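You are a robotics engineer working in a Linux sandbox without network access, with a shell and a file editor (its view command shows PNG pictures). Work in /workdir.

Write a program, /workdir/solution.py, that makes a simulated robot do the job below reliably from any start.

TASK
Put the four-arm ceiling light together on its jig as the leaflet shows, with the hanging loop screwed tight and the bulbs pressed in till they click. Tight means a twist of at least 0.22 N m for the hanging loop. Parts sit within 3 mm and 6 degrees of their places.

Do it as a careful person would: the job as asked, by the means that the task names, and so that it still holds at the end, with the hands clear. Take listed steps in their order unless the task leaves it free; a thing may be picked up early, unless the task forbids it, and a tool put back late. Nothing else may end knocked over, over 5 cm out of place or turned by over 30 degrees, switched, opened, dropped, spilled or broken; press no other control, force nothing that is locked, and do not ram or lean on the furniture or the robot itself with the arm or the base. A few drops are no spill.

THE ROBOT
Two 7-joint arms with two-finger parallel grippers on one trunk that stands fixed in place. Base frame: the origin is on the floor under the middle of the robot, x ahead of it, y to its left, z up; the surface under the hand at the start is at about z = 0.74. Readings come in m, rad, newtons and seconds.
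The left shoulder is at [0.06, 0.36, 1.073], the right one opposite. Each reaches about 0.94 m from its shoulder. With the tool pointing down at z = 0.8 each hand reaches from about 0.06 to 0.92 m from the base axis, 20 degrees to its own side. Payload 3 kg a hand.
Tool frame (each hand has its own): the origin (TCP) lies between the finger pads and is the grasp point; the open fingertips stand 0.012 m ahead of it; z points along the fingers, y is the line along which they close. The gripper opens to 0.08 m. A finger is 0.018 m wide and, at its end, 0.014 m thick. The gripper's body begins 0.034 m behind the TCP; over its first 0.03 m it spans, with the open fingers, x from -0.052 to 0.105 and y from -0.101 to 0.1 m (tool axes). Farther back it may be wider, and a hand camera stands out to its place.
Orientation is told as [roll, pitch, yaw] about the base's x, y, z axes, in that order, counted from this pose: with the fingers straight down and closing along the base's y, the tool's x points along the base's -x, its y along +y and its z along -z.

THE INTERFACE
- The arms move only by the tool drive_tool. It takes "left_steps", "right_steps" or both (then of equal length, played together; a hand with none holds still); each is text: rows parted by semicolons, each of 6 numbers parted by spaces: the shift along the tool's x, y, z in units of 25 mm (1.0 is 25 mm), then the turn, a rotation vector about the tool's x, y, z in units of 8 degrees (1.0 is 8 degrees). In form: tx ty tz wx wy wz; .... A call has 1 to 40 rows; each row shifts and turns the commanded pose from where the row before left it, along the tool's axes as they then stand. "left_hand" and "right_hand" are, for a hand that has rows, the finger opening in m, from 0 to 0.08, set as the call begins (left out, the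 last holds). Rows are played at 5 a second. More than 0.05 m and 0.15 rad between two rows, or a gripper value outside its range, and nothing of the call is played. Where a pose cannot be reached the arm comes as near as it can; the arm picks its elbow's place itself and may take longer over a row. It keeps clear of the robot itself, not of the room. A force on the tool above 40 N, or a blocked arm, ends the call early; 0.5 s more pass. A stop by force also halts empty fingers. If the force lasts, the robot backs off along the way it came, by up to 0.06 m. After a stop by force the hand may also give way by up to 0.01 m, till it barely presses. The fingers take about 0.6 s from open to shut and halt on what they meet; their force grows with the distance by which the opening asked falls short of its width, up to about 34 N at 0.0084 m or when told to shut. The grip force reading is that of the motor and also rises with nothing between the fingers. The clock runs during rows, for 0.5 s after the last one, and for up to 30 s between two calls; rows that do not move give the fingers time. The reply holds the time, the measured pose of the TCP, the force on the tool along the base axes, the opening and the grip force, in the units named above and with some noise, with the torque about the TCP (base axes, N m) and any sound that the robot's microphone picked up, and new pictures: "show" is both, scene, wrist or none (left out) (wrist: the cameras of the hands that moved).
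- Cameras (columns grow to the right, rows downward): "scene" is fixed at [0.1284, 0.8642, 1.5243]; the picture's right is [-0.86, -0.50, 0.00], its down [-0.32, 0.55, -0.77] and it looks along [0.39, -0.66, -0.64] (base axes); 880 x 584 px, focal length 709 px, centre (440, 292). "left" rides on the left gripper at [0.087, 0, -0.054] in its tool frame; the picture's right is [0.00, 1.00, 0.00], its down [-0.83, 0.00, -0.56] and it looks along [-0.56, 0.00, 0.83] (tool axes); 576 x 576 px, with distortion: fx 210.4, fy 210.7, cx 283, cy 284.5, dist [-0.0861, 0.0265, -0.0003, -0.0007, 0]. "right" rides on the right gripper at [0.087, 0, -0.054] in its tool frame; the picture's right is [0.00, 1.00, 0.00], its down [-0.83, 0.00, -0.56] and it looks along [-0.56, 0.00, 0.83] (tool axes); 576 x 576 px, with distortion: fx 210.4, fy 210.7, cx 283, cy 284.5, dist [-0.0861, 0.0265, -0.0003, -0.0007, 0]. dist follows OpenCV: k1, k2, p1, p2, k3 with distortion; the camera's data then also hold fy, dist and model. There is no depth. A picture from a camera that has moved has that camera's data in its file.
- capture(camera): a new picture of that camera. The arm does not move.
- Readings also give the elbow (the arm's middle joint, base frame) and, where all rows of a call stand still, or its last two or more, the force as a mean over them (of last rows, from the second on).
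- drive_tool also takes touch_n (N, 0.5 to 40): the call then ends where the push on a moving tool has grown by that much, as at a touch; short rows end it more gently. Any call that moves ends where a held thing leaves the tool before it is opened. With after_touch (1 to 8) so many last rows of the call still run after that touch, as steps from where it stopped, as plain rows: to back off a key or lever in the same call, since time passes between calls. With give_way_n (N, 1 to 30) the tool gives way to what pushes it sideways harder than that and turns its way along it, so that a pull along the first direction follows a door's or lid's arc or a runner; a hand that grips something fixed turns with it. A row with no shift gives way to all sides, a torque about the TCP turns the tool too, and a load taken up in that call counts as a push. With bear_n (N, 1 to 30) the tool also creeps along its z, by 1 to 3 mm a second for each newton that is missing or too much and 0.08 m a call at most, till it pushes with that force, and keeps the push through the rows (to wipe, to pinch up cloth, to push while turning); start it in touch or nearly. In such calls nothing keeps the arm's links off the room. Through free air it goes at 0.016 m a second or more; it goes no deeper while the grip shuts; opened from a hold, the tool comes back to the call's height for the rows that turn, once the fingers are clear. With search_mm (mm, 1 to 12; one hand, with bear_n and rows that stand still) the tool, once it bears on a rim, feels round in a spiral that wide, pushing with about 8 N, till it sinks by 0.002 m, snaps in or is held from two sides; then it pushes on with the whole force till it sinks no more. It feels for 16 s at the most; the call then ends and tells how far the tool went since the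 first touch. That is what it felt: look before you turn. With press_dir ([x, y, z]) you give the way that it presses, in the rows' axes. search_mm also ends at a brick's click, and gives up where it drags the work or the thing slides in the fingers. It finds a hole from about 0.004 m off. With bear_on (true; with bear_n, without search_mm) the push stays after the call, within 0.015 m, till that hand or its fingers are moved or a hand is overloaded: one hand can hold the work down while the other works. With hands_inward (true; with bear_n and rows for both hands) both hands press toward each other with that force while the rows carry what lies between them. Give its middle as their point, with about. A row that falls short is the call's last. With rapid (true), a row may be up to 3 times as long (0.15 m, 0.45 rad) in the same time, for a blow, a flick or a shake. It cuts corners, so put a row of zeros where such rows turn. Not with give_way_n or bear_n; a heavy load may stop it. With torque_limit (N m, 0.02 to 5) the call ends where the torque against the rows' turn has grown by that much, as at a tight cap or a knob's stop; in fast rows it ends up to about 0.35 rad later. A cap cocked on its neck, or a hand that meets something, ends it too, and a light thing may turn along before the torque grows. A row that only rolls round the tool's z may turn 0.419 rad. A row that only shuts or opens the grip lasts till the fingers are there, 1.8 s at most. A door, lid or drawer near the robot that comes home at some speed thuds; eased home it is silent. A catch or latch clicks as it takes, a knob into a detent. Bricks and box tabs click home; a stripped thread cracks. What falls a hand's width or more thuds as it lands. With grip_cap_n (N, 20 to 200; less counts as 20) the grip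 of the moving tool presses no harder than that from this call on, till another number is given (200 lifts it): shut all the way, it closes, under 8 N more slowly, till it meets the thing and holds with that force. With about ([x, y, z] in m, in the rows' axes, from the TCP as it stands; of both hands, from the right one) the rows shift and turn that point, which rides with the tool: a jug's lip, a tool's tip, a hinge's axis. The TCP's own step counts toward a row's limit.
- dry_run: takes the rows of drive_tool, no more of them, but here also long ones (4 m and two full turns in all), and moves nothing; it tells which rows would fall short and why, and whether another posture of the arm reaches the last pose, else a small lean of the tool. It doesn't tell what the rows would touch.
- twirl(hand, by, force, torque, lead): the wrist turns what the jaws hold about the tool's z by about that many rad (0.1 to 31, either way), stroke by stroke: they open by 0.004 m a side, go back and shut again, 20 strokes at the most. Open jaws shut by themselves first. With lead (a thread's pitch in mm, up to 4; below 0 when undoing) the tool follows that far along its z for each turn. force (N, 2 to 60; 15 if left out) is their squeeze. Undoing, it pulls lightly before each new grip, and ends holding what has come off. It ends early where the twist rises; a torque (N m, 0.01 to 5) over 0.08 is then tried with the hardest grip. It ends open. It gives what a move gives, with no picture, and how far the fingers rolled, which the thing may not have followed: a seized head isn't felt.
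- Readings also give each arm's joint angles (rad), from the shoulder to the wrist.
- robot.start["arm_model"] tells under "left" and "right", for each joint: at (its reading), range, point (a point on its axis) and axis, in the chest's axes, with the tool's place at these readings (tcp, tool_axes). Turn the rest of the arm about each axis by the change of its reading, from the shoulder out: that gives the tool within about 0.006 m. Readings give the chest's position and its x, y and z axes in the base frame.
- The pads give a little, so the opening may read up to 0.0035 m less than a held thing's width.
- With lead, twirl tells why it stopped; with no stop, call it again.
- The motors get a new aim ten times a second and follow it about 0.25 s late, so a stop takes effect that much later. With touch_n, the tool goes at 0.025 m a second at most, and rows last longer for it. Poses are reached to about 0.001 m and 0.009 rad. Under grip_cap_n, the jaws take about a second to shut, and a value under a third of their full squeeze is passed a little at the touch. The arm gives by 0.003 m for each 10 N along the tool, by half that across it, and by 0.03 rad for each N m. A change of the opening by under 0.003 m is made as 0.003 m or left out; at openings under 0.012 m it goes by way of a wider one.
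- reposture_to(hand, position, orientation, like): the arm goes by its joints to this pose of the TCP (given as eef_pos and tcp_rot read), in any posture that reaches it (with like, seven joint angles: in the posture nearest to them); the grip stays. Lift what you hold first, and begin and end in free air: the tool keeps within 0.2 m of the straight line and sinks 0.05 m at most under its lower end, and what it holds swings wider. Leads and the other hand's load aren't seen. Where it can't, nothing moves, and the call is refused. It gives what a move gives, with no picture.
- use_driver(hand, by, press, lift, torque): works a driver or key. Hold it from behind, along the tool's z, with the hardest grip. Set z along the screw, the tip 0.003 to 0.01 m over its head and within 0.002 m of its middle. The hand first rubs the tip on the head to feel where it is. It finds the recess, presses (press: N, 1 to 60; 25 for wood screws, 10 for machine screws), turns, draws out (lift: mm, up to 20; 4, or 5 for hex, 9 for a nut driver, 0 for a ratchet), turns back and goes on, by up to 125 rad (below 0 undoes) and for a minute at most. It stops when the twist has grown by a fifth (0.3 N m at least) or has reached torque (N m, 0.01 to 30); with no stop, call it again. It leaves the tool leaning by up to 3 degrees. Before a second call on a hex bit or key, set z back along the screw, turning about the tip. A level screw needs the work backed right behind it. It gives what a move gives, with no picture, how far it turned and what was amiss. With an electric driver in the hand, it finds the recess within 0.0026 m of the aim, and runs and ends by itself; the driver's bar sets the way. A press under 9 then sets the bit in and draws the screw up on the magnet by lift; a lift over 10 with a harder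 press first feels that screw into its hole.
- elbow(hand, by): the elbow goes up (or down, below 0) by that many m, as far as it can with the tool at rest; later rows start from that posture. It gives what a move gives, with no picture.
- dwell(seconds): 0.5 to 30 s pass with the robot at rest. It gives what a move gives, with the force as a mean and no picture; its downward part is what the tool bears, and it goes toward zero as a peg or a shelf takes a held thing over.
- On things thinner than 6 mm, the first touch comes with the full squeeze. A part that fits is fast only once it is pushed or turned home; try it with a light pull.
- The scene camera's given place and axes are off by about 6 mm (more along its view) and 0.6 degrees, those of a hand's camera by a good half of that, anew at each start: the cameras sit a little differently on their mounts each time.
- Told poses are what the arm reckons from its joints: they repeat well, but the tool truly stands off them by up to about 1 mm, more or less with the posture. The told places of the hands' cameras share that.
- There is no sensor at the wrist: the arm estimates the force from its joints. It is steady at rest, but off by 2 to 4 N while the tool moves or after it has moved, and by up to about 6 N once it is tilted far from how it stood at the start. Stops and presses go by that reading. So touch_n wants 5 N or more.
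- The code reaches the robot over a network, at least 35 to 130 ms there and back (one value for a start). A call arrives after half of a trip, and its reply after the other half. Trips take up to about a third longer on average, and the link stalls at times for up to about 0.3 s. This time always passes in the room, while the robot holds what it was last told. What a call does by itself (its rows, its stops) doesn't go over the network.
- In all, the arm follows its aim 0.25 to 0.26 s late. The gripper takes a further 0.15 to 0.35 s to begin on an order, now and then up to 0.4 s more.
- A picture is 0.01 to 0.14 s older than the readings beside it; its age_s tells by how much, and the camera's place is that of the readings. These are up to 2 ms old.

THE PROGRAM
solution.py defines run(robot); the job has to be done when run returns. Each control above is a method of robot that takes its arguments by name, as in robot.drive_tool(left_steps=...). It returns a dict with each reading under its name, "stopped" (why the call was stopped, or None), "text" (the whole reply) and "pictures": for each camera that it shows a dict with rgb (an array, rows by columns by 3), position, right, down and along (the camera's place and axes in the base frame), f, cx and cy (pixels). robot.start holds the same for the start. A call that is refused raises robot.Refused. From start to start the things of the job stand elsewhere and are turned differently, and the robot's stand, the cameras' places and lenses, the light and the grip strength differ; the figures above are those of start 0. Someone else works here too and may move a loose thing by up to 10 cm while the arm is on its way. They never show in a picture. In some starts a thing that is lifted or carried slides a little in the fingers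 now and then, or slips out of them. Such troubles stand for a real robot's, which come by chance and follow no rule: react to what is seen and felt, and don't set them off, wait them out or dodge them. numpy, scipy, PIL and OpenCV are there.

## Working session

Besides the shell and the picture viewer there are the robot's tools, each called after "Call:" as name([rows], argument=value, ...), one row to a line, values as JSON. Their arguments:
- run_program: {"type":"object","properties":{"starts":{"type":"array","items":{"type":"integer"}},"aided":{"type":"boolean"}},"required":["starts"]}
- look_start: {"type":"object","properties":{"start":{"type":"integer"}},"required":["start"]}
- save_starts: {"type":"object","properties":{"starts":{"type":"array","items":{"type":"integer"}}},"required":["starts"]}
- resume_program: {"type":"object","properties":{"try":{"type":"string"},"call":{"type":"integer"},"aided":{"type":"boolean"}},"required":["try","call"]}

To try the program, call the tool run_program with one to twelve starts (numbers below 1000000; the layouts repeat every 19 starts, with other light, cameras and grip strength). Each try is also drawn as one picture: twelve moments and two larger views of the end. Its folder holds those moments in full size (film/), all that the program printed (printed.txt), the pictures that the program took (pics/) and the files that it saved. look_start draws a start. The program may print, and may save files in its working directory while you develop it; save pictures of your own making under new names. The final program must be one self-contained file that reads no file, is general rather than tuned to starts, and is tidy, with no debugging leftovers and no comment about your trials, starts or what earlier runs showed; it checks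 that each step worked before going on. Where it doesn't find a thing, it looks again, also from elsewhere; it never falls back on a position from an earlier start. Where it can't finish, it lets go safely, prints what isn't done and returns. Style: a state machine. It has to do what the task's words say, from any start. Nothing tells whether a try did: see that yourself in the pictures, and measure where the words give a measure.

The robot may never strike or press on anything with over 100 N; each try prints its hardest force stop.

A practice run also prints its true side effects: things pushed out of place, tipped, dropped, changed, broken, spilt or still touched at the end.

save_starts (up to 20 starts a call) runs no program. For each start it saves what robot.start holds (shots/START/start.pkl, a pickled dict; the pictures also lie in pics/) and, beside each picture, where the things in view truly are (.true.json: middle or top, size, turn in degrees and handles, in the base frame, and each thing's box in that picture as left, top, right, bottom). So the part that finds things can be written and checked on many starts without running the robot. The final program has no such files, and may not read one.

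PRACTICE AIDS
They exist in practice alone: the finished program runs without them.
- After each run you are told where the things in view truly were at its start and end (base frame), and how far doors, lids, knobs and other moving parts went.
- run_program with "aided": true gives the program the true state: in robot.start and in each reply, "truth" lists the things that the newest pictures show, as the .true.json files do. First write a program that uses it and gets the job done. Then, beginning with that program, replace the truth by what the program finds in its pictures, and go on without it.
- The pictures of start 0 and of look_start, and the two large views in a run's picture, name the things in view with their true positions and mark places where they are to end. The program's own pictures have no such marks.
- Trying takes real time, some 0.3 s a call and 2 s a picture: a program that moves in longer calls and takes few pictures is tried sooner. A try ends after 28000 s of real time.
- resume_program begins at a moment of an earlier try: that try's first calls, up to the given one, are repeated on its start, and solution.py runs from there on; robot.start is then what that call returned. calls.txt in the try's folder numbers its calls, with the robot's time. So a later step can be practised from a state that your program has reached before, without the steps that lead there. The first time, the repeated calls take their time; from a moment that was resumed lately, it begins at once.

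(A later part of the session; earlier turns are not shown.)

```bash
cd /workdir; python dev/sum.py 042_start106 -v | sed -n 1,400p | grep -n "" | sed -n '14,34p' | cut -c1-170; python dev/sum.py 042_start99 -v | grep -B3 -A12 "injected drop TUBE" | cut -c1-170
```

```text
14:     148 searc found ARM [624 371 777] 0.66 ERR [-0.2 -1.4 0.5] tilt 0.0/0 dyaw -0.0
15:     148 choos MOVE left ARM [624 371 777] cost 0.5 along 66 aside 0 skew 0 pitch 0 open 31 yaw -30 -> SEAT [ 567 -101 775 ] cpu 0.8
16:     164 choos MOVE left ARM [945 211 777] cost 16 along 66 aside 0 skew 0 pitch -35 open 31 yaw -60 -> SEAT [567 61 775 ] cpu 0.6
17:     186 choos MOVE left COLUMN [656 225 782] cost 0.4 along 79 aside 0 skew 0 pitch 0 open 38 yaw 75 -> SEAT [649 -19 799 ] cpu 0.6
18:     203 choos MOVE left LOOP [643 97 746] cost 2.0 along 8 aside 0 skew 0 pitch 45 open 35 yaw -243 -> ASIDE [640 236 752] cpu 0.7
19:     217 choos MOVE left LOOP [639 258 747] cost 0.3 along 8 aside 0 skew 0 pitch 45 open 35 yaw 88 -> SEAT [649 -19 890] cpu 0.1
20:     313 choos MOVE right DISH [380 299 747] cost 0.4 along 17 aside 0 skew 0 pitch 0 open 71 yaw -135 -> SEAT [567 61 804 ] cpu 0.6
21:     324 carry injected drop DISH [564 69 884]
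22:     332 searc tumbled DISH 3 (array([564, 87, 766]), np.float64(0.6), 'ERR [-0.2 0.6 -0.9] tilt 77/77') cpu 5
23:     332 choos MOVE right DISH [440 79 747] cost 1.1 along 17 aside 0 skew 0 pitch 20 open 71 yaw 0 -> ASIDE [380 260 740] cpu 1.2
24:     345 choos MOVE right DISH [379 259 747] cost 0.4 along 17 aside 0 skew 0 pitch 0 open 71 yaw -135 -> SEAT [ 730 -101 804 ] cpu 1.2
25:     356 carry injected drop DISH [415 151 794]
26:     364 searc found DISH [409 173 747] 0.63 ERR [-0.6 -0. 0. ] tilt 0.0/0
27:     364 choos MOVE right DISH [ 718 -286 747] cost 0.4 along 17 aside 0 skew 0 pitch 0 open 71 yaw 75 -> SEAT [ 730 -101 804 ] cpu 0.5
28:     380 choos MOVE right DISH [ 630 -201 747] cost 0.6 along 17 aside 0 skew 0 pitch 20 open 71 yaw 0 -> SEAT [567 61 804 ] cpu 0.4
29:     395 choos MOVE right DISH [409 173 747] cost 0.5 along 17 aside 0 skew 0 pitch 0 open 71 yaw -135 -> SEAT [ 567 -101 804 ] cpu 0.7
30:     410 choos MOVE left DISH [565 87 766] cost 26 along 10 aside 0 skew 0 pitch 45 open 71 yaw -247 -> SEAT [730 61 804 ] cpu 0.7
31:     430 choos MOVE right TUBE [ 562 -339 760] cost 1.0 along 34 aside 0 skew 0 pitch -20 open 38 yaw -195 -> SEAT [ 567 -101 808 ] cpu 0.7
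32:     444 carry injected drop TUBE [ 576 -254 813]
33:     452 searc found TUBE [ 597 -293 751 ] 0.75 ERR [ 0.3 0.5 -1. ] tilt 89/90
34:     452 choos MOVE right TUBE [ 510 -363 760] cost 0.5 along 34 aside 0 skew 0 pitch 20 open 38 yaw 0 -> SEAT [567 61 808 ] cpu 0.5
     384 choos MOVE left DISH [666 -86 747] cost 0.9 along 17 aside 0 skew 0 pitch 0 open 71 yaw -165 -> SEAT [730 213 804 ] cpu 0.4
     405 choos MOVE left TUBE [547 -79 760] cost 0.4 along 34 aside 0 skew 0 pitch 0 open 38 yaw 30 -> SEAT [731 50 808 ] cpu 0.4
     421 choos MOVE right TUBE [ 816 -378 760] cost 0.7 along 34 aside 0 skew 0 pitch 0 open 38 yaw -255 -> SEAT [568 212 808 ] cpu 0.5
     435 carry injected drop TUBE [ 729 -262 817]
     443 searc tumbled TUBE 3 None cpu 4
     452 searc tumbled TUBE 6 (array([ 833, -566, 751]), np.float64(0.32), 'ERR [ 86 -280 -22] tilt 80/0') cpu 3
     452 searc missing {'TUBE': 1} cal 2 cpu 10
     452 searc SEARCH
     459 searc tumbled TUBE 3 None cpu 4
     466 searc tumbled TUBE 6 None cpu 4
     466 searc missing {'TUBE': 1} cal 2 cpu 11
     466 surve SURVEY
     504 surve tumbled TUBE 16 (array([ 823, -581, 749]), np.float64(0.38), 'ERR [ 76 -295 -24] tilt 86/0') cpu 6
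     504 surve missing {'TUBE': 1} cal 2 cpu 16
     504 searc SEARCH
     511 searc tumbled TUBE 3 None cpu 4
```

```bash
cd /workdir && wc -l src/*.py && cat src/z_run.py
```

```text
   104 src/a_head.py
   176 src/b_solids.py
    70 src/c_parts.py
   194 src/d_view.py
   114 src/e_fit.py
   320 src/f_find.py
   168 src/g_hand.py
   255 src/h_space.py
   384 src/i_plan.py
   218 src/j_bench.py
   570 src/z_run.py
  2573 total


# ------------------------------------------------------- the state machine

class State(enum.Enum):
    SURVEY = "look over the whole bench"
    SEARCH = "look round one spot for what has moved or fallen"
    CHOOSE = "plan the next move"
    APPROACH = "go over a part and measure it"
    GRASP = "take it"
    DRAG = "drag it into the open, if it cannot be taken where it lies"
    HAND_OVER = "pass a dish that lay upside down to the other hand"
    CARRY = "bring it over its goal"
    SET_DOWN = "put it on the bench"
    INSERT = "line it up and lower it onto its seat"
    PRESS = "press a bulb till it clicks"
    RELEASE = "let go and see that it sits"
    PUSH_HOME = "press a bulb that has not clicked yet with a fingertip"
    SCREW = "run the loop down its thread"
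    TIGHTEN = "tighten it"
    INSPECT = "look the finished light over"
    FINISH = "clear the hands and report"
    DONE = "done"


# Poses of the left hand (x, y, z, yaw, pitch) from which the bench is looked over, and those of a second look.
SURVEYS = [[(0.45, 0.52, 1.04, 0, 0), (0.58, 0.68, 1.06, 0, 0), (0.70, 0.50, 1.03, -80, 0), (0.70, 0.32, 1.03, -160, 0),
            (0.66, 0.10, 1.03, 70, 0), (0.76, 0.32, 1.04, 0, -15), (0.50, 0.20, 0.98, 0, -30), (0.48, 0.14, 1.0, 0, 10)],
           [(0.42, 0.62, 1.0, -30, 0), (0.62, 0.56, 1.03, -130, 0), (0.74, 0.42, 1.04, -40, 0), (0.72, 0.16, 1.03, -90, 0),
            (0.56, 0.24, 1.0, -170, 0), (0.62, 0.02, 1.03, 0, 0), (0.50, 0.30, 1.0, 80, 0), (0.40, 0.30, 1.0, 0, 0)]]
BENCH_LOW, BENCH_HIGH = np.array([0.21, -0.82]), np.array([1.0, 0.68])
RING_GRIP = 44.7 * MM   # the height of the tool over the loop's foot while it turns the ring
RING_OPENING = 46 * MM  # the opening at which the fingers pass the ring however it is turned
TIGHT = 0.44        # N m, with room for the error of the reading
PRISED = 9 * MM     # the opening at which the ring has had all the twist that the grip can give


def unseen_terrain():
    """What is kept clear of before the bench has been seen."""
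    ahead = np.arange(MAP_LOW[0], MAP_HIGH[0] - CELL / 2, CELL)
    heights = np.interp(ahead, [0.58, 0.64, 0.82, 0.88], [0.16, 0.25, 0.25, 0.28])
    return Terrain(np.repeat(heights[:, None], round((MAP_HIGH[1] - MAP_LOW[1]) / CELL), 1), [])


class Job:
    """Each state is a method that returns the next state."""

    def __init__(self, robot):
        self.robot = robot
        self.hands = [Hand(robot, side) for side in SIDES]
        self.bench = None
        self.calibrated = set()
        self.move = None        # the move under way
        self.hold = None        # the pose of the held part in the tool frame
        self.spot = None        # where to search
        self.searched = []      # the spots that have been searched since the last move
        self.screwer = None
        self.idle_twist = 0.0
        self.counts = collections.Counter()

    def run(self, state=State.SURVEY):
        while state is not State.DONE:
            self.counts[state] += 1
            try:
                state = getattr(self, state.name.lower())()
            except self.robot.Refused as refusal:
                print(f"Not done: the robot refused a call in the step '{state.value}': {refusal}")
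                state = State.DONE if state is State.FINISH else State.FINISH

    # ---- moving

    def terrain(self):
        if self.bench is None:
            return unseen_terrain()
        return self.bench.terrain() if self.hold is None else self.bench.terrain(self.move.thing)

    def follow_route(self, hand, end, opening=None):
        ends = round(hand.width, 3), round(hand.width if opening is None else opening, 3)
        near = np.vstack([finger_points(width) for width in np.linspace(*ends, math.ceil(np.ptp(ends) / 0.025) + 1)])
        laden = self.hold is not None and hand is self.move.hand
        if laden:
            near = np.vstack([near, apply(self.hold, self.move.thing.shape.points[::2])])
        terrain = self.terrain()
        path = route(hand.chain, hand.aim, end, terrain, near)
        if path is None:
            return False
        if laden:
            path = skirting(hand, path, terrain, near, self.bench.jig.middle)
            arrived = hand.drive(lowered(hand, path, terrain, near), stride=0.022)
        else:
            arrived = hand.drive(path, opening=opening)
        hand.way_back = path[-2::-1] if arrived else []
        return arrived

    def park(self, hand):
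        if hand.parked:
            return
        if not self.follow_route(hand, hand.parking):
            hand.drive(hand.way_back or [shifted(hand.aim, Z * 0.05)])
            self.follow_route(hand, hand.parking)
        if hand.parked:
            hand.straighten()

    def travel(self, hand, end, opening=None):
        """Takes a hand to a pose by a safe route, while the other one waits aside."""
        for other in self.hands:
            if other is not hand or hand.twisted and self.hold is None:
                self.park(other)
        return self.follow_route(hand, end, opening)

    def views_from(self, hand, tools):
        return [hand.look() for tool in tools if self.travel(hand, tool, 0.08)]

    def still_holds(self):
        hand = self.move.hand
        if hand.stopped and "left the tool" in hand.stopped:
            hand.drive([], rest=4)
        return hand.width > 0.8 * MM

    def dropped(self):
        """Sets off the search for a part that has left the fingers."""
        hand, thing = self.move.hand, self.move.thing
        self.spot, self.hold = np.r_[apply(hand.tool @ self.hold, thing.shape.middle)[:2], BENCH], None
        print(f"The {NAMES[thing.shape]} slipped out of the fingers.")
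        self.bench.forget(thing)
        hand.rise(0.04)
        return State.SEARCH

    def shoved(self):
        """Sets off the search for a part that the fingers have met but not taken."""
        self.move.hand.failures.append(self.move.tool)
        self.spot = self.move.thing.middle
        self.bench.forget(self.move.thing)
        return State.SEARCH

    def put_back(self):
        """Gives up a move with the part in the fingers: it returns to where it lay."""
        move = self.move
        move.hand.failures += [move.tool, move.goal @ inverse(self.hold)]
        move.goal, move.seat = move.thing.place, None
        return State.CARRY

    # ---- looking

    def survey(self):
        seen = {hand: [] for hand in self.hands}
        for poses in SURVEYS:
            for hand in sorted(self.hands, key=lambda hand: hand.parked):
                seen[hand] += self.views_from(hand, [hand.mirrored(*spot) for spot in poses])
                if hand not in self.calibrated and (mount := calibrate(seen[hand])) is not None:
                    hand.mount = mount
                    self.calibrated.add(hand)
            views = sum(seen.values(), [])
            if self.bench is None:
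                jigs, _ = find(views, {JIG: 1}, BENCH_LOW, BENCH_HIGH)
                if not jigs:
                    continue
                self.bench = Bench(*jigs)
            self.bench.update(views, BENCH_LOW, BENCH_HIGH)
            self.bench.clutter, self.bench.bare = map_clutter(views, self.bench.things)
            self.spot = self.bench.next_hint(self.searched)
            if len(self.calibrated) == 2 and (self.spot is not None or not self.bench.missing_parts()):
                break
        if self.bench is None:
            return State.FINISH
        return State.CHOOSE if self.spot is None else State.SEARCH

    def search(self):
        views = []
        for spot, count, reach in ((self.spot, 3, 0.17), (np.r_[self.spot[:2], BENCH], 6, 0.3)):
            hand, tools = viewpoints(self.hands, spot, self.terrain(), count)
            views += self.views_from(hand, [tool for tool in tools if all(np.abs(tool - v.tool).max() > 0.02 for v in views)])
            low, high = np.maximum(self.spot[:2] - reach, BENCH_LOW), np.minimum(self.spot[:2] + reach, BENCH_HIGH)
            self.bench.update(views, low, high)
            if not self.bench.missing_parts():
                return State.CHOOSE
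        self.searched.append(self.spot)
        self.spot = self.bench.next_hint(self.searched)
        if self.spot is not None and len(self.searched) % 3:
            return State.SEARCH
        if len(self.searched) < 7 and self.counts[State.SURVEY] < 8:
            return State.SURVEY
        self.bench.trust_hints()
        return State.CHOOSE

    def choose(self):
        seats = self.bench.open_seats()
        if not self.bench.loop_seat.fast and (not seats or ORDER.index(seats[0].shape) > ORDER.index(LOOP)):
            return State.SCREW if self.counts[State.SCREW] < 7 else State.FINISH
        if any(self.counts[seat] < 3 for seat in self.bench.unclicked()):
            return State.PUSH_HOME
        if not seats:
            return State.INSPECT if self.counts[State.INSPECT] < 2 else State.FINISH
        if self.counts[State.CHOOSE] > 120:
            return State.FINISH
        self.move = self.bench.clearing_move(self.hands) or self.bench.fitting_move(self.hands)
        if self.move.thing is None:
            self.counts["no move"] += 1
            return State.SURVEY if self.counts["no move"] < 2 else State.FINISH
        self.searched, self.bench.hints = [], []
        return State.APPROACH

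    # ---- taking a part

    def approach(self):
        move = self.move
        hand, thing, planned = move.hand, move.thing, move.thing.place
        if not self.travel(hand, move.grip.backed_off(move.tool, HOVER), move.grip.opening):
            hand.failures.append(move.tool)
            self.park(hand)
            return State.CHOOSE
        view = hand.look()
        near = [other for other in self.bench.loose() if other is not thing and apart(other.middle, thing.middle) < 0.1]
        support = self.bench.support(thing, [view], thing.rest.ways(planned, 3 * MM))
        unsure = not isinstance(move.grip, Drag) if support is None else support < SHOWN     # a drag feels its way
        if unsure or self.bench.recheck([view], near):
            self.spot = thing.middle
            hand.failures += [move.tool] * unsure
            return State.SEARCH
        swung = np.linalg.norm(turn_vector((inverse(planned) @ thing.place)[:3, :3]))
        if apart(thing.middle, apply(planned, thing.shape.middle)) > 5 * MM or swung > 12 * DEG:
            return State.CHOOSE
        move.tool = move.grip.follow(move.tool, planned, thing.place)
        return State.DRAG if isinstance(move.grip, Drag) else State.GRASP

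    def drag(self):
        move = self.move
        hand = move.hand
        hand.drive([shifted(move.tool, Z * 0.012)], stride=0.012)
        if hand.lower(shifted(move.tool, -Z * 0.013), touch=5) > MM:
            hand.drive([shifted(hand.aim, -Z * 1.8 * MM)], rest=2)
            hand.drive([shifted(hand.aim, (move.goal - move.thing.place)[:3, 3] * [1, 1, 0])], stride=0.0025, touch_n=15)
        hand.rise(0.05)
        return self.shoved()

    def grasp(self):
        move = self.move
        hand, grip = move.hand, move.grip
        hand.drive([grip.backed_off(move.tool, HOVER - 0.012)], stride=0.012)
        reached = hand.lower(move.tool) < 3 * MM
        if reached:
            hand.grip(0)
        exact = not (grip.aside or grip.skew or isinstance(grip, Pinch))
        if not reached or hand.width < 1.5 * MM or exact and abs(hand.width - grip.width + MM) > 3 * MM:
            hand.grip(grip.opening)
            hand.drive([grip.backed_off(move.tool, HOVER)], stride=0.012)
            return self.shoved()
        self.hold = inverse(hand.tool) @ move.thing.place
        if exact:
            self.hold[1, 3] -= apply(self.hold, grip.point)[1]
        under_sill = apply(move.thing.place, move.thing.shape.points)[:, 0].max() + 0.015 - SILL
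        if under_sill > 0:
            hand.drive([shifted(hand.aim, Z * 6 * MM - X * out) for out in (0, under_sill)], stride=0.012)
        if self.still_holds():
            hand.rise(0.035 if move.thing.place[2, 3] < BENCH + 0.03 else 0.06, rest=1)
        if not self.still_holds():
            return self.dropped()
        return State.HAND_OVER if move.taker else State.CARRY

    def hand_over(self):
        move = self.move
        giver, taker = move.hand, move.taker
        waiting = {hand: hand.mirrored(0.5, 0.2, 1.1, 90) for hand in self.hands}
        facing = {hand: hand.mirrored(0.5, 0.1, 1.1, 90, 90) @ pose(rotation=turn(Z * 45 * DEG)) for hand in self.hands}
        met = self.travel(giver, waiting[giver]) and self.follow_route(taker, waiting[taker], 0.08)
        met = met and giver.drive([facing[giver], shifted(facing[giver], -Y * 0.1 * giver.outward)], stride=0.022)
        if met:
            self.hold[1, 3] -= apply(self.hold, DISH.middle)[1]
            self.measure_hold(giver.look())
            dish = giver.tool @ self.hold
            rotation = turn(turn_onto(facing[taker][:3, 2], -dish[:3, 2])) @ facing[taker][:3, :3]
            tool = pose(apply(dish, inverse(HANDED_OVER)[:3, 3]), rotation)
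            met = taker.drive([facing[taker], tool @ pose(-Z * 0.04)]) and taker.drive([tool], stride=0.004, rest=1, touch_n=7)
        if met:
            taker.grip(0)
            met = abs(taker.width - 56.4 * MM) < 4 * MM
        if met:
            giver.grip(0.08)
            self.move, self.hold = Move(0, move.thing, taker, STANDING_GRIPS[DISH][0], tool, move.goal), HANDED_OVER.copy()
            move.thing.rest, move.thing.place = UPRIGHT[DISH], move.goal
        else:
            taker.grip(0.08)
        for hand in (giver, taker) if met else (taker, giver):
            if hand.tool[2, 2] > -0.9:
                hand.drive([hand.aim @ pose(-Z * 0.06), waiting[hand]], stride=0.022)
        if not self.still_holds():
            return self.dropped()
        return State.CARRY if met else self.put_back()

    def carry(self):
        move = self.move
        above = ENTRY[move.thing.shape] + 0.018 if move.seat else 0.03
        end = shifted(move.goal @ inverse(self.hold), Z * above)
        arrived = self.travel(move.hand, end)
        if not arrived and self.still_holds():
            arrived = self.travel(move.hand, end)
        if not self.still_holds():
            return self.dropped()
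        if arrived:
            return State.INSERT if move.seat else State.SET_DOWN
        if move.goal is not move.thing.place:
            return self.put_back()
        move.goal = move.hand.tool @ self.hold
        move.goal[2, 3] -= apply(move.goal, move.thing.shape.points)[:, 2].min() - BENCH
        return State.SET_DOWN

    def measure_hold(self, view):
        """Measures how the part sits in the fingers.  Tells whether the view shows it there."""
        shape = self.move.thing.shape
        for off in (1, 4):
            ways = shifts(X * off * MM, Y * 0.4 * MM, Z * off * MM) + turns(np.zeros(3), Y * off * 2.5 * DEG, X * 0.6 * DEG)
            ways += turns(self.hold[:3, 3], self.hold[:3, 2] * off * 1.5 * DEG) if shape in (ARM, LOOP) else []
            hold, support = measure(shape, self.hold, [view], ways, carried=True)
            if support > SHOWN:
                self.hold = hold
                return True
        return False

    def tool_for(self, goal):
        """The pose of the tool that puts the held part upright at a goal."""
        if self.move.thing.shape is ARM:
            return goal @ inverse(self.hold)
        tool = self.move.hand.tool
        part = tool @ self.hold
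        return shifted(turned_about(tool, turn_onto(part[:3, 2], Z), part[:3, 3]), goal[:3, 3] - part[:3, 3])

    # ---- putting it down

    def set_down(self):
        move = self.move
        hand, thing = move.hand, move.thing
        tool, view = move.goal @ inverse(self.hold), hand.look()
        if stands(move.goal) and not move.grip.aside and self.measure_hold(view):
            tool = self.tool_for(move.goal)
        hand.drive([pose(np.r_[tool[:2, 3], hand.aim[2, 3]], tool[:3, :3])], stride=0.012)
        hand.lower(shifted(tool, -Z * 4 * MM), touch=5)
        if not self.still_holds():
            return self.dropped()
        place = hand.tool @ self.hold
        hand.grip(min(hand.width + 16 * MM, 0.08))
        self.hold = None
        hand.drive([move.grip.backed_off(hand.aim, HOVER)], stride=0.012)
        thing.rest, thing.place = resting(thing.shape, place)
        thing.set_aside += 1
        support = self.bench.support(thing, [hand.look()], thing.rest.ways(thing.place, 5 * MM))
        self.spot = thing.middle
        return State.CHOOSE if support is not None and support > SHOWN else State.SEARCH

    def measure_seat(self, seat, views, others):
        """Where the views show a seat to be, by the jig or the part under it; or None."""
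        base = seat.under.part if seat.under else self.bench.jig
        nominal = seat.under.place if seat.under else base.place
        ways = shifts(X * MM, Y * MM, Z * 0.3 * MM) + turns(self.bench.jig.middle, Z * 0.4 * DEG)
        others = others + around([thing for thing in self.bench.things if thing not in (base, seat.part, self.move.thing)],
                                 seat.place[:3, 3])
        place, support = measure(base.shape, nominal, views, ways, others)
        return place @ inverse(nominal) @ seat.place if support > SHOWN else None

    def line_up(self):
        """Brings the held part just over its entry.  Returns the pose of the tool with the part on its seat."""
        move = self.move
        hand, shape, tool = move.hand, move.thing.shape, None
        for above in (7 * MM, 4 * MM, 4 * MM):
            view = hand.look()
            if not self.still_holds() or not self.measure_hold(view):
                return None
            goal = self.measure_seat(move.seat, [view], [(shape, view.tool @ self.hold)])
            move.goal = move.goal if goal is None else pose(goal[:3, 3], (goal if shape is ARM else move.goal)[:3, :3])
            before, tool = tool, self.tool_for(move.goal)
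            over = shifted(tool, Z * (ENTRY[shape] + above))
            if apart(over[:3, 3], hand.tool[:3, 3]) > 2 * MM or over[2, 3] > hand.tool[2, 3]:
                hand.drive([pose(np.r_[over[:2, 3], max(over[2, 3], hand.aim[2, 3])], over[:3, :3])], stride=0.006)
            hand.lower(over)
            if before is not None and np.linalg.norm((tool - before)[:3, 3]) < 1.5 * MM:
                break
        return tool

    def insert(self):
        move = self.move
        hand, shape = move.hand, move.thing.shape
        hand.heard_click = False
        seated = 5 * MM if shape is BULB else 2.5 * MM      # a bulb stands higher till it clicks
        on_rim = max(ENTRY[shape] - 5 * MM, seated)
        for _ in range(3):
            tool = self.line_up()
            if tool is None:
                break
            gap = self.sink(tool)
            if gap > on_rim and self.still_holds():
                gap = self.sink(tool)
            if gap > on_rim and self.still_holds():
                tool = self.feel_for_entry(tool)
            if gap > seated and self.still_holds():
                gap = self.sink(tool, touch=10)
            if not self.still_holds():
                return State.RELEASE
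            if gap < max(ENTRY[shape] - 10 * MM, seated):
                return State.PRESS if shape is BULB else State.RELEASE
            hand.rise(ENTRY[shape] + 0.012 - gap)
        return self.put_back() if self.still_holds() else self.dropped()

    def sink(self, tool, touch=7):
        """Lowers the held part till it touches.  Tells how far the tool then stands above a pose."""
        return self.move.hand.lower(shifted(tool, -Z * 4 * MM), touch) - 4 * MM

    def feel_for_entry(self, tool):
        """Feels round for the entry with a part that stands on its rim.  Returns the corrected pose of the tool."""
        hand = self.move.hand
        hand.drive([], rest=2, bear_n=8, search_mm=4, press_dir=(-Z @ hand.tool[:3, :3]).tolist())
        hand.aim = hand.tool
        if self.move.thing.shape is ARM and hand.tool[2, 3] < tool[2, 3] + 0.01:
            hand.drive([shifted(tool, Z * 3 * MM)], stride=0.004)   # its pocket leaves the outer end free to swing
            return tool
        return pose(np.r_[hand.tool[:2, 3], tool[2, 3]], tool[:3, :3])

    def push_for_click(self, hand, seat):
        """Pushes down in short steps till a click is heard or the force is all that a bulb can need."""
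        for _ in range(10):
            if hand.heard_click or hand.force[2] > 31:
                break
            if not hand.drive([shifted(hand.aim, -Z * 2 * MM)], stride=0.002, rest=2):
                break
        hand.drive([hand.tool], stride=0.004)
        seat.fast = hand.heard_click

    def press(self):
        self.push_for_click(self.move.hand, self.move.seat)
        return State.RELEASE

    def release(self):
        move = self.move
        hand, thing, seat = move.hand, move.thing, move.seat
        place, self.hold = hand.tool @ self.hold, None
        hand.grip(RING_OPENING if thing.shape is LOOP else hand.width + 15 * MM)
        hand.rise(0.045)
        view = hand.look()
        goal = self.measure_seat(seat, [view], [(thing.shape, seat.place)])
        if self.bench.sits(thing, seat, seat.turned_like(move.goal if goal is None else goal, place), [view]):
            return State.CHOOSE
        print(f"The {NAMES[thing.shape]} is not seen on its seat.")
        self.spot = thing.middle
        self.bench.forget(thing)
        return State.SEARCH

    def push_home(self):
        seat = min(self.bench.unclicked(), key=lambda seat: self.counts[seat])
        self.counts[seat] += 1
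        hand, tool = plan_pushing(self.hands, apply(seat.part.place, Z * BULB_TIP), self.bench.terrain(seat.part))
        if not self.travel(hand, shifted(tool, Z * 0.03), 0):
            return State.CHOOSE
        hand.heard_click = False
        if abs(hand.lower(shifted(tool, -Z * 5 * MM)) - 5 * MM) < 4 * MM:
            self.push_for_click(hand, seat)
        hand.rise(0.05)
        return State.CHOOSE

    # ---- the hanging loop

    def measure_loop(self, view):
        """Finds how high the loop stands on its thread, and how its ring is turned."""
        loop = self.bench.loop_seat.part
        others = around([thing for thing in self.bench.things if thing is not loop], loop.middle)
        ways = shifts(X * MM, Y * MM, Z * 3 * MM) + turns(loop.place[:3, 3], Z * 8 * DEG)
        starts = [loop.place @ pose(rotation=turn(Z * yaw)) for yaw in YAWS[:12]]
        place, support = max((measure(LOOP, start, [view], ways, others) for start in starts), key=lambda fit: fit[1])
        if support > SHOWN:
            loop.place = place

    def screw(self):
        loop = self.bench.loop_seat.part
        ring = np.r_[self.bench.jig.place[:2, 3], loop.place[2, 3] + RING_GRIP]
        lowest = BENCH + HUB_TOP + COLUMN_TOP + RING_GRIP
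        hand, last = plan_screwing(self.hands, ring, self.bench.terrain(loop))
        self.screwer = hand

        def over_ring():
            ahead = (heading(loop.place[:3, 0]) - last) % math.pi
            return ahead, pose(np.r_[loop.place[:2, 3], ring[2]], tool_rotation(last + ahead))

        if not self.travel(hand, shifted(over_ring()[1], Z * 0.05), RING_OPENING):
            return State.CHOOSE
        self.measure_loop(hand.look())
        ahead, tool = over_ring()
        hand.spin(wrap(yaw_of(hand.aim) - last - math.pi / 2) + math.pi / 2 - ahead, 0.3)
        hand.drive([shifted(tool, Z * 0.03)], stride=0.012)
        hand.lower(tool)
        for _ in range(22):
            self.idle_twist = hand.torque[2]
            hand.grip(0)
            if not 2.5 * MM < hand.width < 8 * MM:
                break
            if not self.stroke(hand, ahead):
                return State.TIGHTEN
            hand.grip(RING_OPENING)
            hand.spin(-math.pi, 0.4, rest=1)
            hand.settle()
            tool = shifted(tool, -Z * min(PITCH * ahead / (2 * math.pi), tool[2, 3] - lowest))
            ahead = math.pi
            hand.drive([pose(tool[:3, 3], tool_rotation(last + ahead))], stride=0.004)
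        hand.grip(RING_OPENING)
        hand.rise(0.05)
        return State.CHOOSE

    def stroke(self, hand, angle):
        """Turns the loop on by an angle.  Tells whether it still runs freely: a tight ring prises the fingers apart."""
        width = hand.width
        for _ in range(3):
            before = yaw_of(hand.tool)
            ended = hand.spin(angle, 0.2, torque_limit=0.28)
            if ended or hand.width > width + MM:
                return hand.width < width + MM
            angle -= abs(wrap(yaw_of(hand.tool) - before))
        return False

    def tighten(self):
        hand, seat = self.screwer, self.bench.loop_seat
        loop, home = seat.part, seat.place[2, 3] - THREAD
        for _ in range(14):
            hand.spin(0.05, 0.02, rest=3)
            twist, prised = hand.torque[2], hand.width > PRISED
            if twist - self.idle_twist > TIGHT or prised or hand.stopped:
                break
        loop.place = pose(np.r_[loop.place[:2, 3], home], turn(Z * yaw_of(hand.tool)))
        hand.drive([], rest=4, opening=RING_OPENING)
        twist -= hand.torque[2]
        hand.rise(0.045)
        self.measure_loop(hand.look())
        if twist > (0.24 if prised else 0.32) and loop.place[2, 3] - home < 2.5 * MM:
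            seat.offset, seat.fast = shifted(seat.offset, -Z * THREAD), True
        return State.CHOOSE

    # ---- the end

    def inspect(self):
        jig = self.bench.jig
        hand, tools = viewpoints(self.hands, jig.middle, self.terrain(), 5)
        views = self.views_from(hand, tools)
        self.bench.support(jig, views, jig.rest.ways(jig.place, MM))
        for seat in self.bench.seats:
            if not self.bench.sits(seat.part, seat, seat.turned_like(seat.place, seat.part.place), views):
                print(f"A {NAMES[seat.shape]} is not seen in its place.")
                self.spot = seat.part.middle
                self.bench.forget(seat.part)
        return State.SEARCH if self.bench.open_seats() else State.FINISH

    def finish(self):
        if self.hold is not None:
            hand = self.move.hand
            hand.lower(pose(np.r_[hand.aim[:2, 3], BENCH + 0.012], hand.aim[:3, :3]), touch=5)
            hand.grip(self.move.grip.opening)
            self.hold = None
            hand.rise(HOVER)
        for hand in self.hands:
            self.park(hand)
        for hand in self.hands:
            self.follow_route(hand, hand.mirrored(0.45, 0.25, 1.15))
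        if self.bench is None:
            print("Not done: the jig was not found, so nothing was put together.")
            return State.DONE
        undone = [f"{count} x {NAMES[shape]} not fitted"
                  for shape, count in collections.Counter(seat.shape for seat in self.bench.open_seats()).items()]
        undone += ["the hanging loop is not tight"] * (not self.bench.loop_seat.fast)
        undone += ["a bulb was not heard to click"] * len(self.bench.unclicked())
        print("Not done: " + "; ".join(undone) + "." if undone else "The light is put together.")
        return State.DONE


def run(robot):
    cv2.setNumThreads(1)
    Job(robot).run()
```

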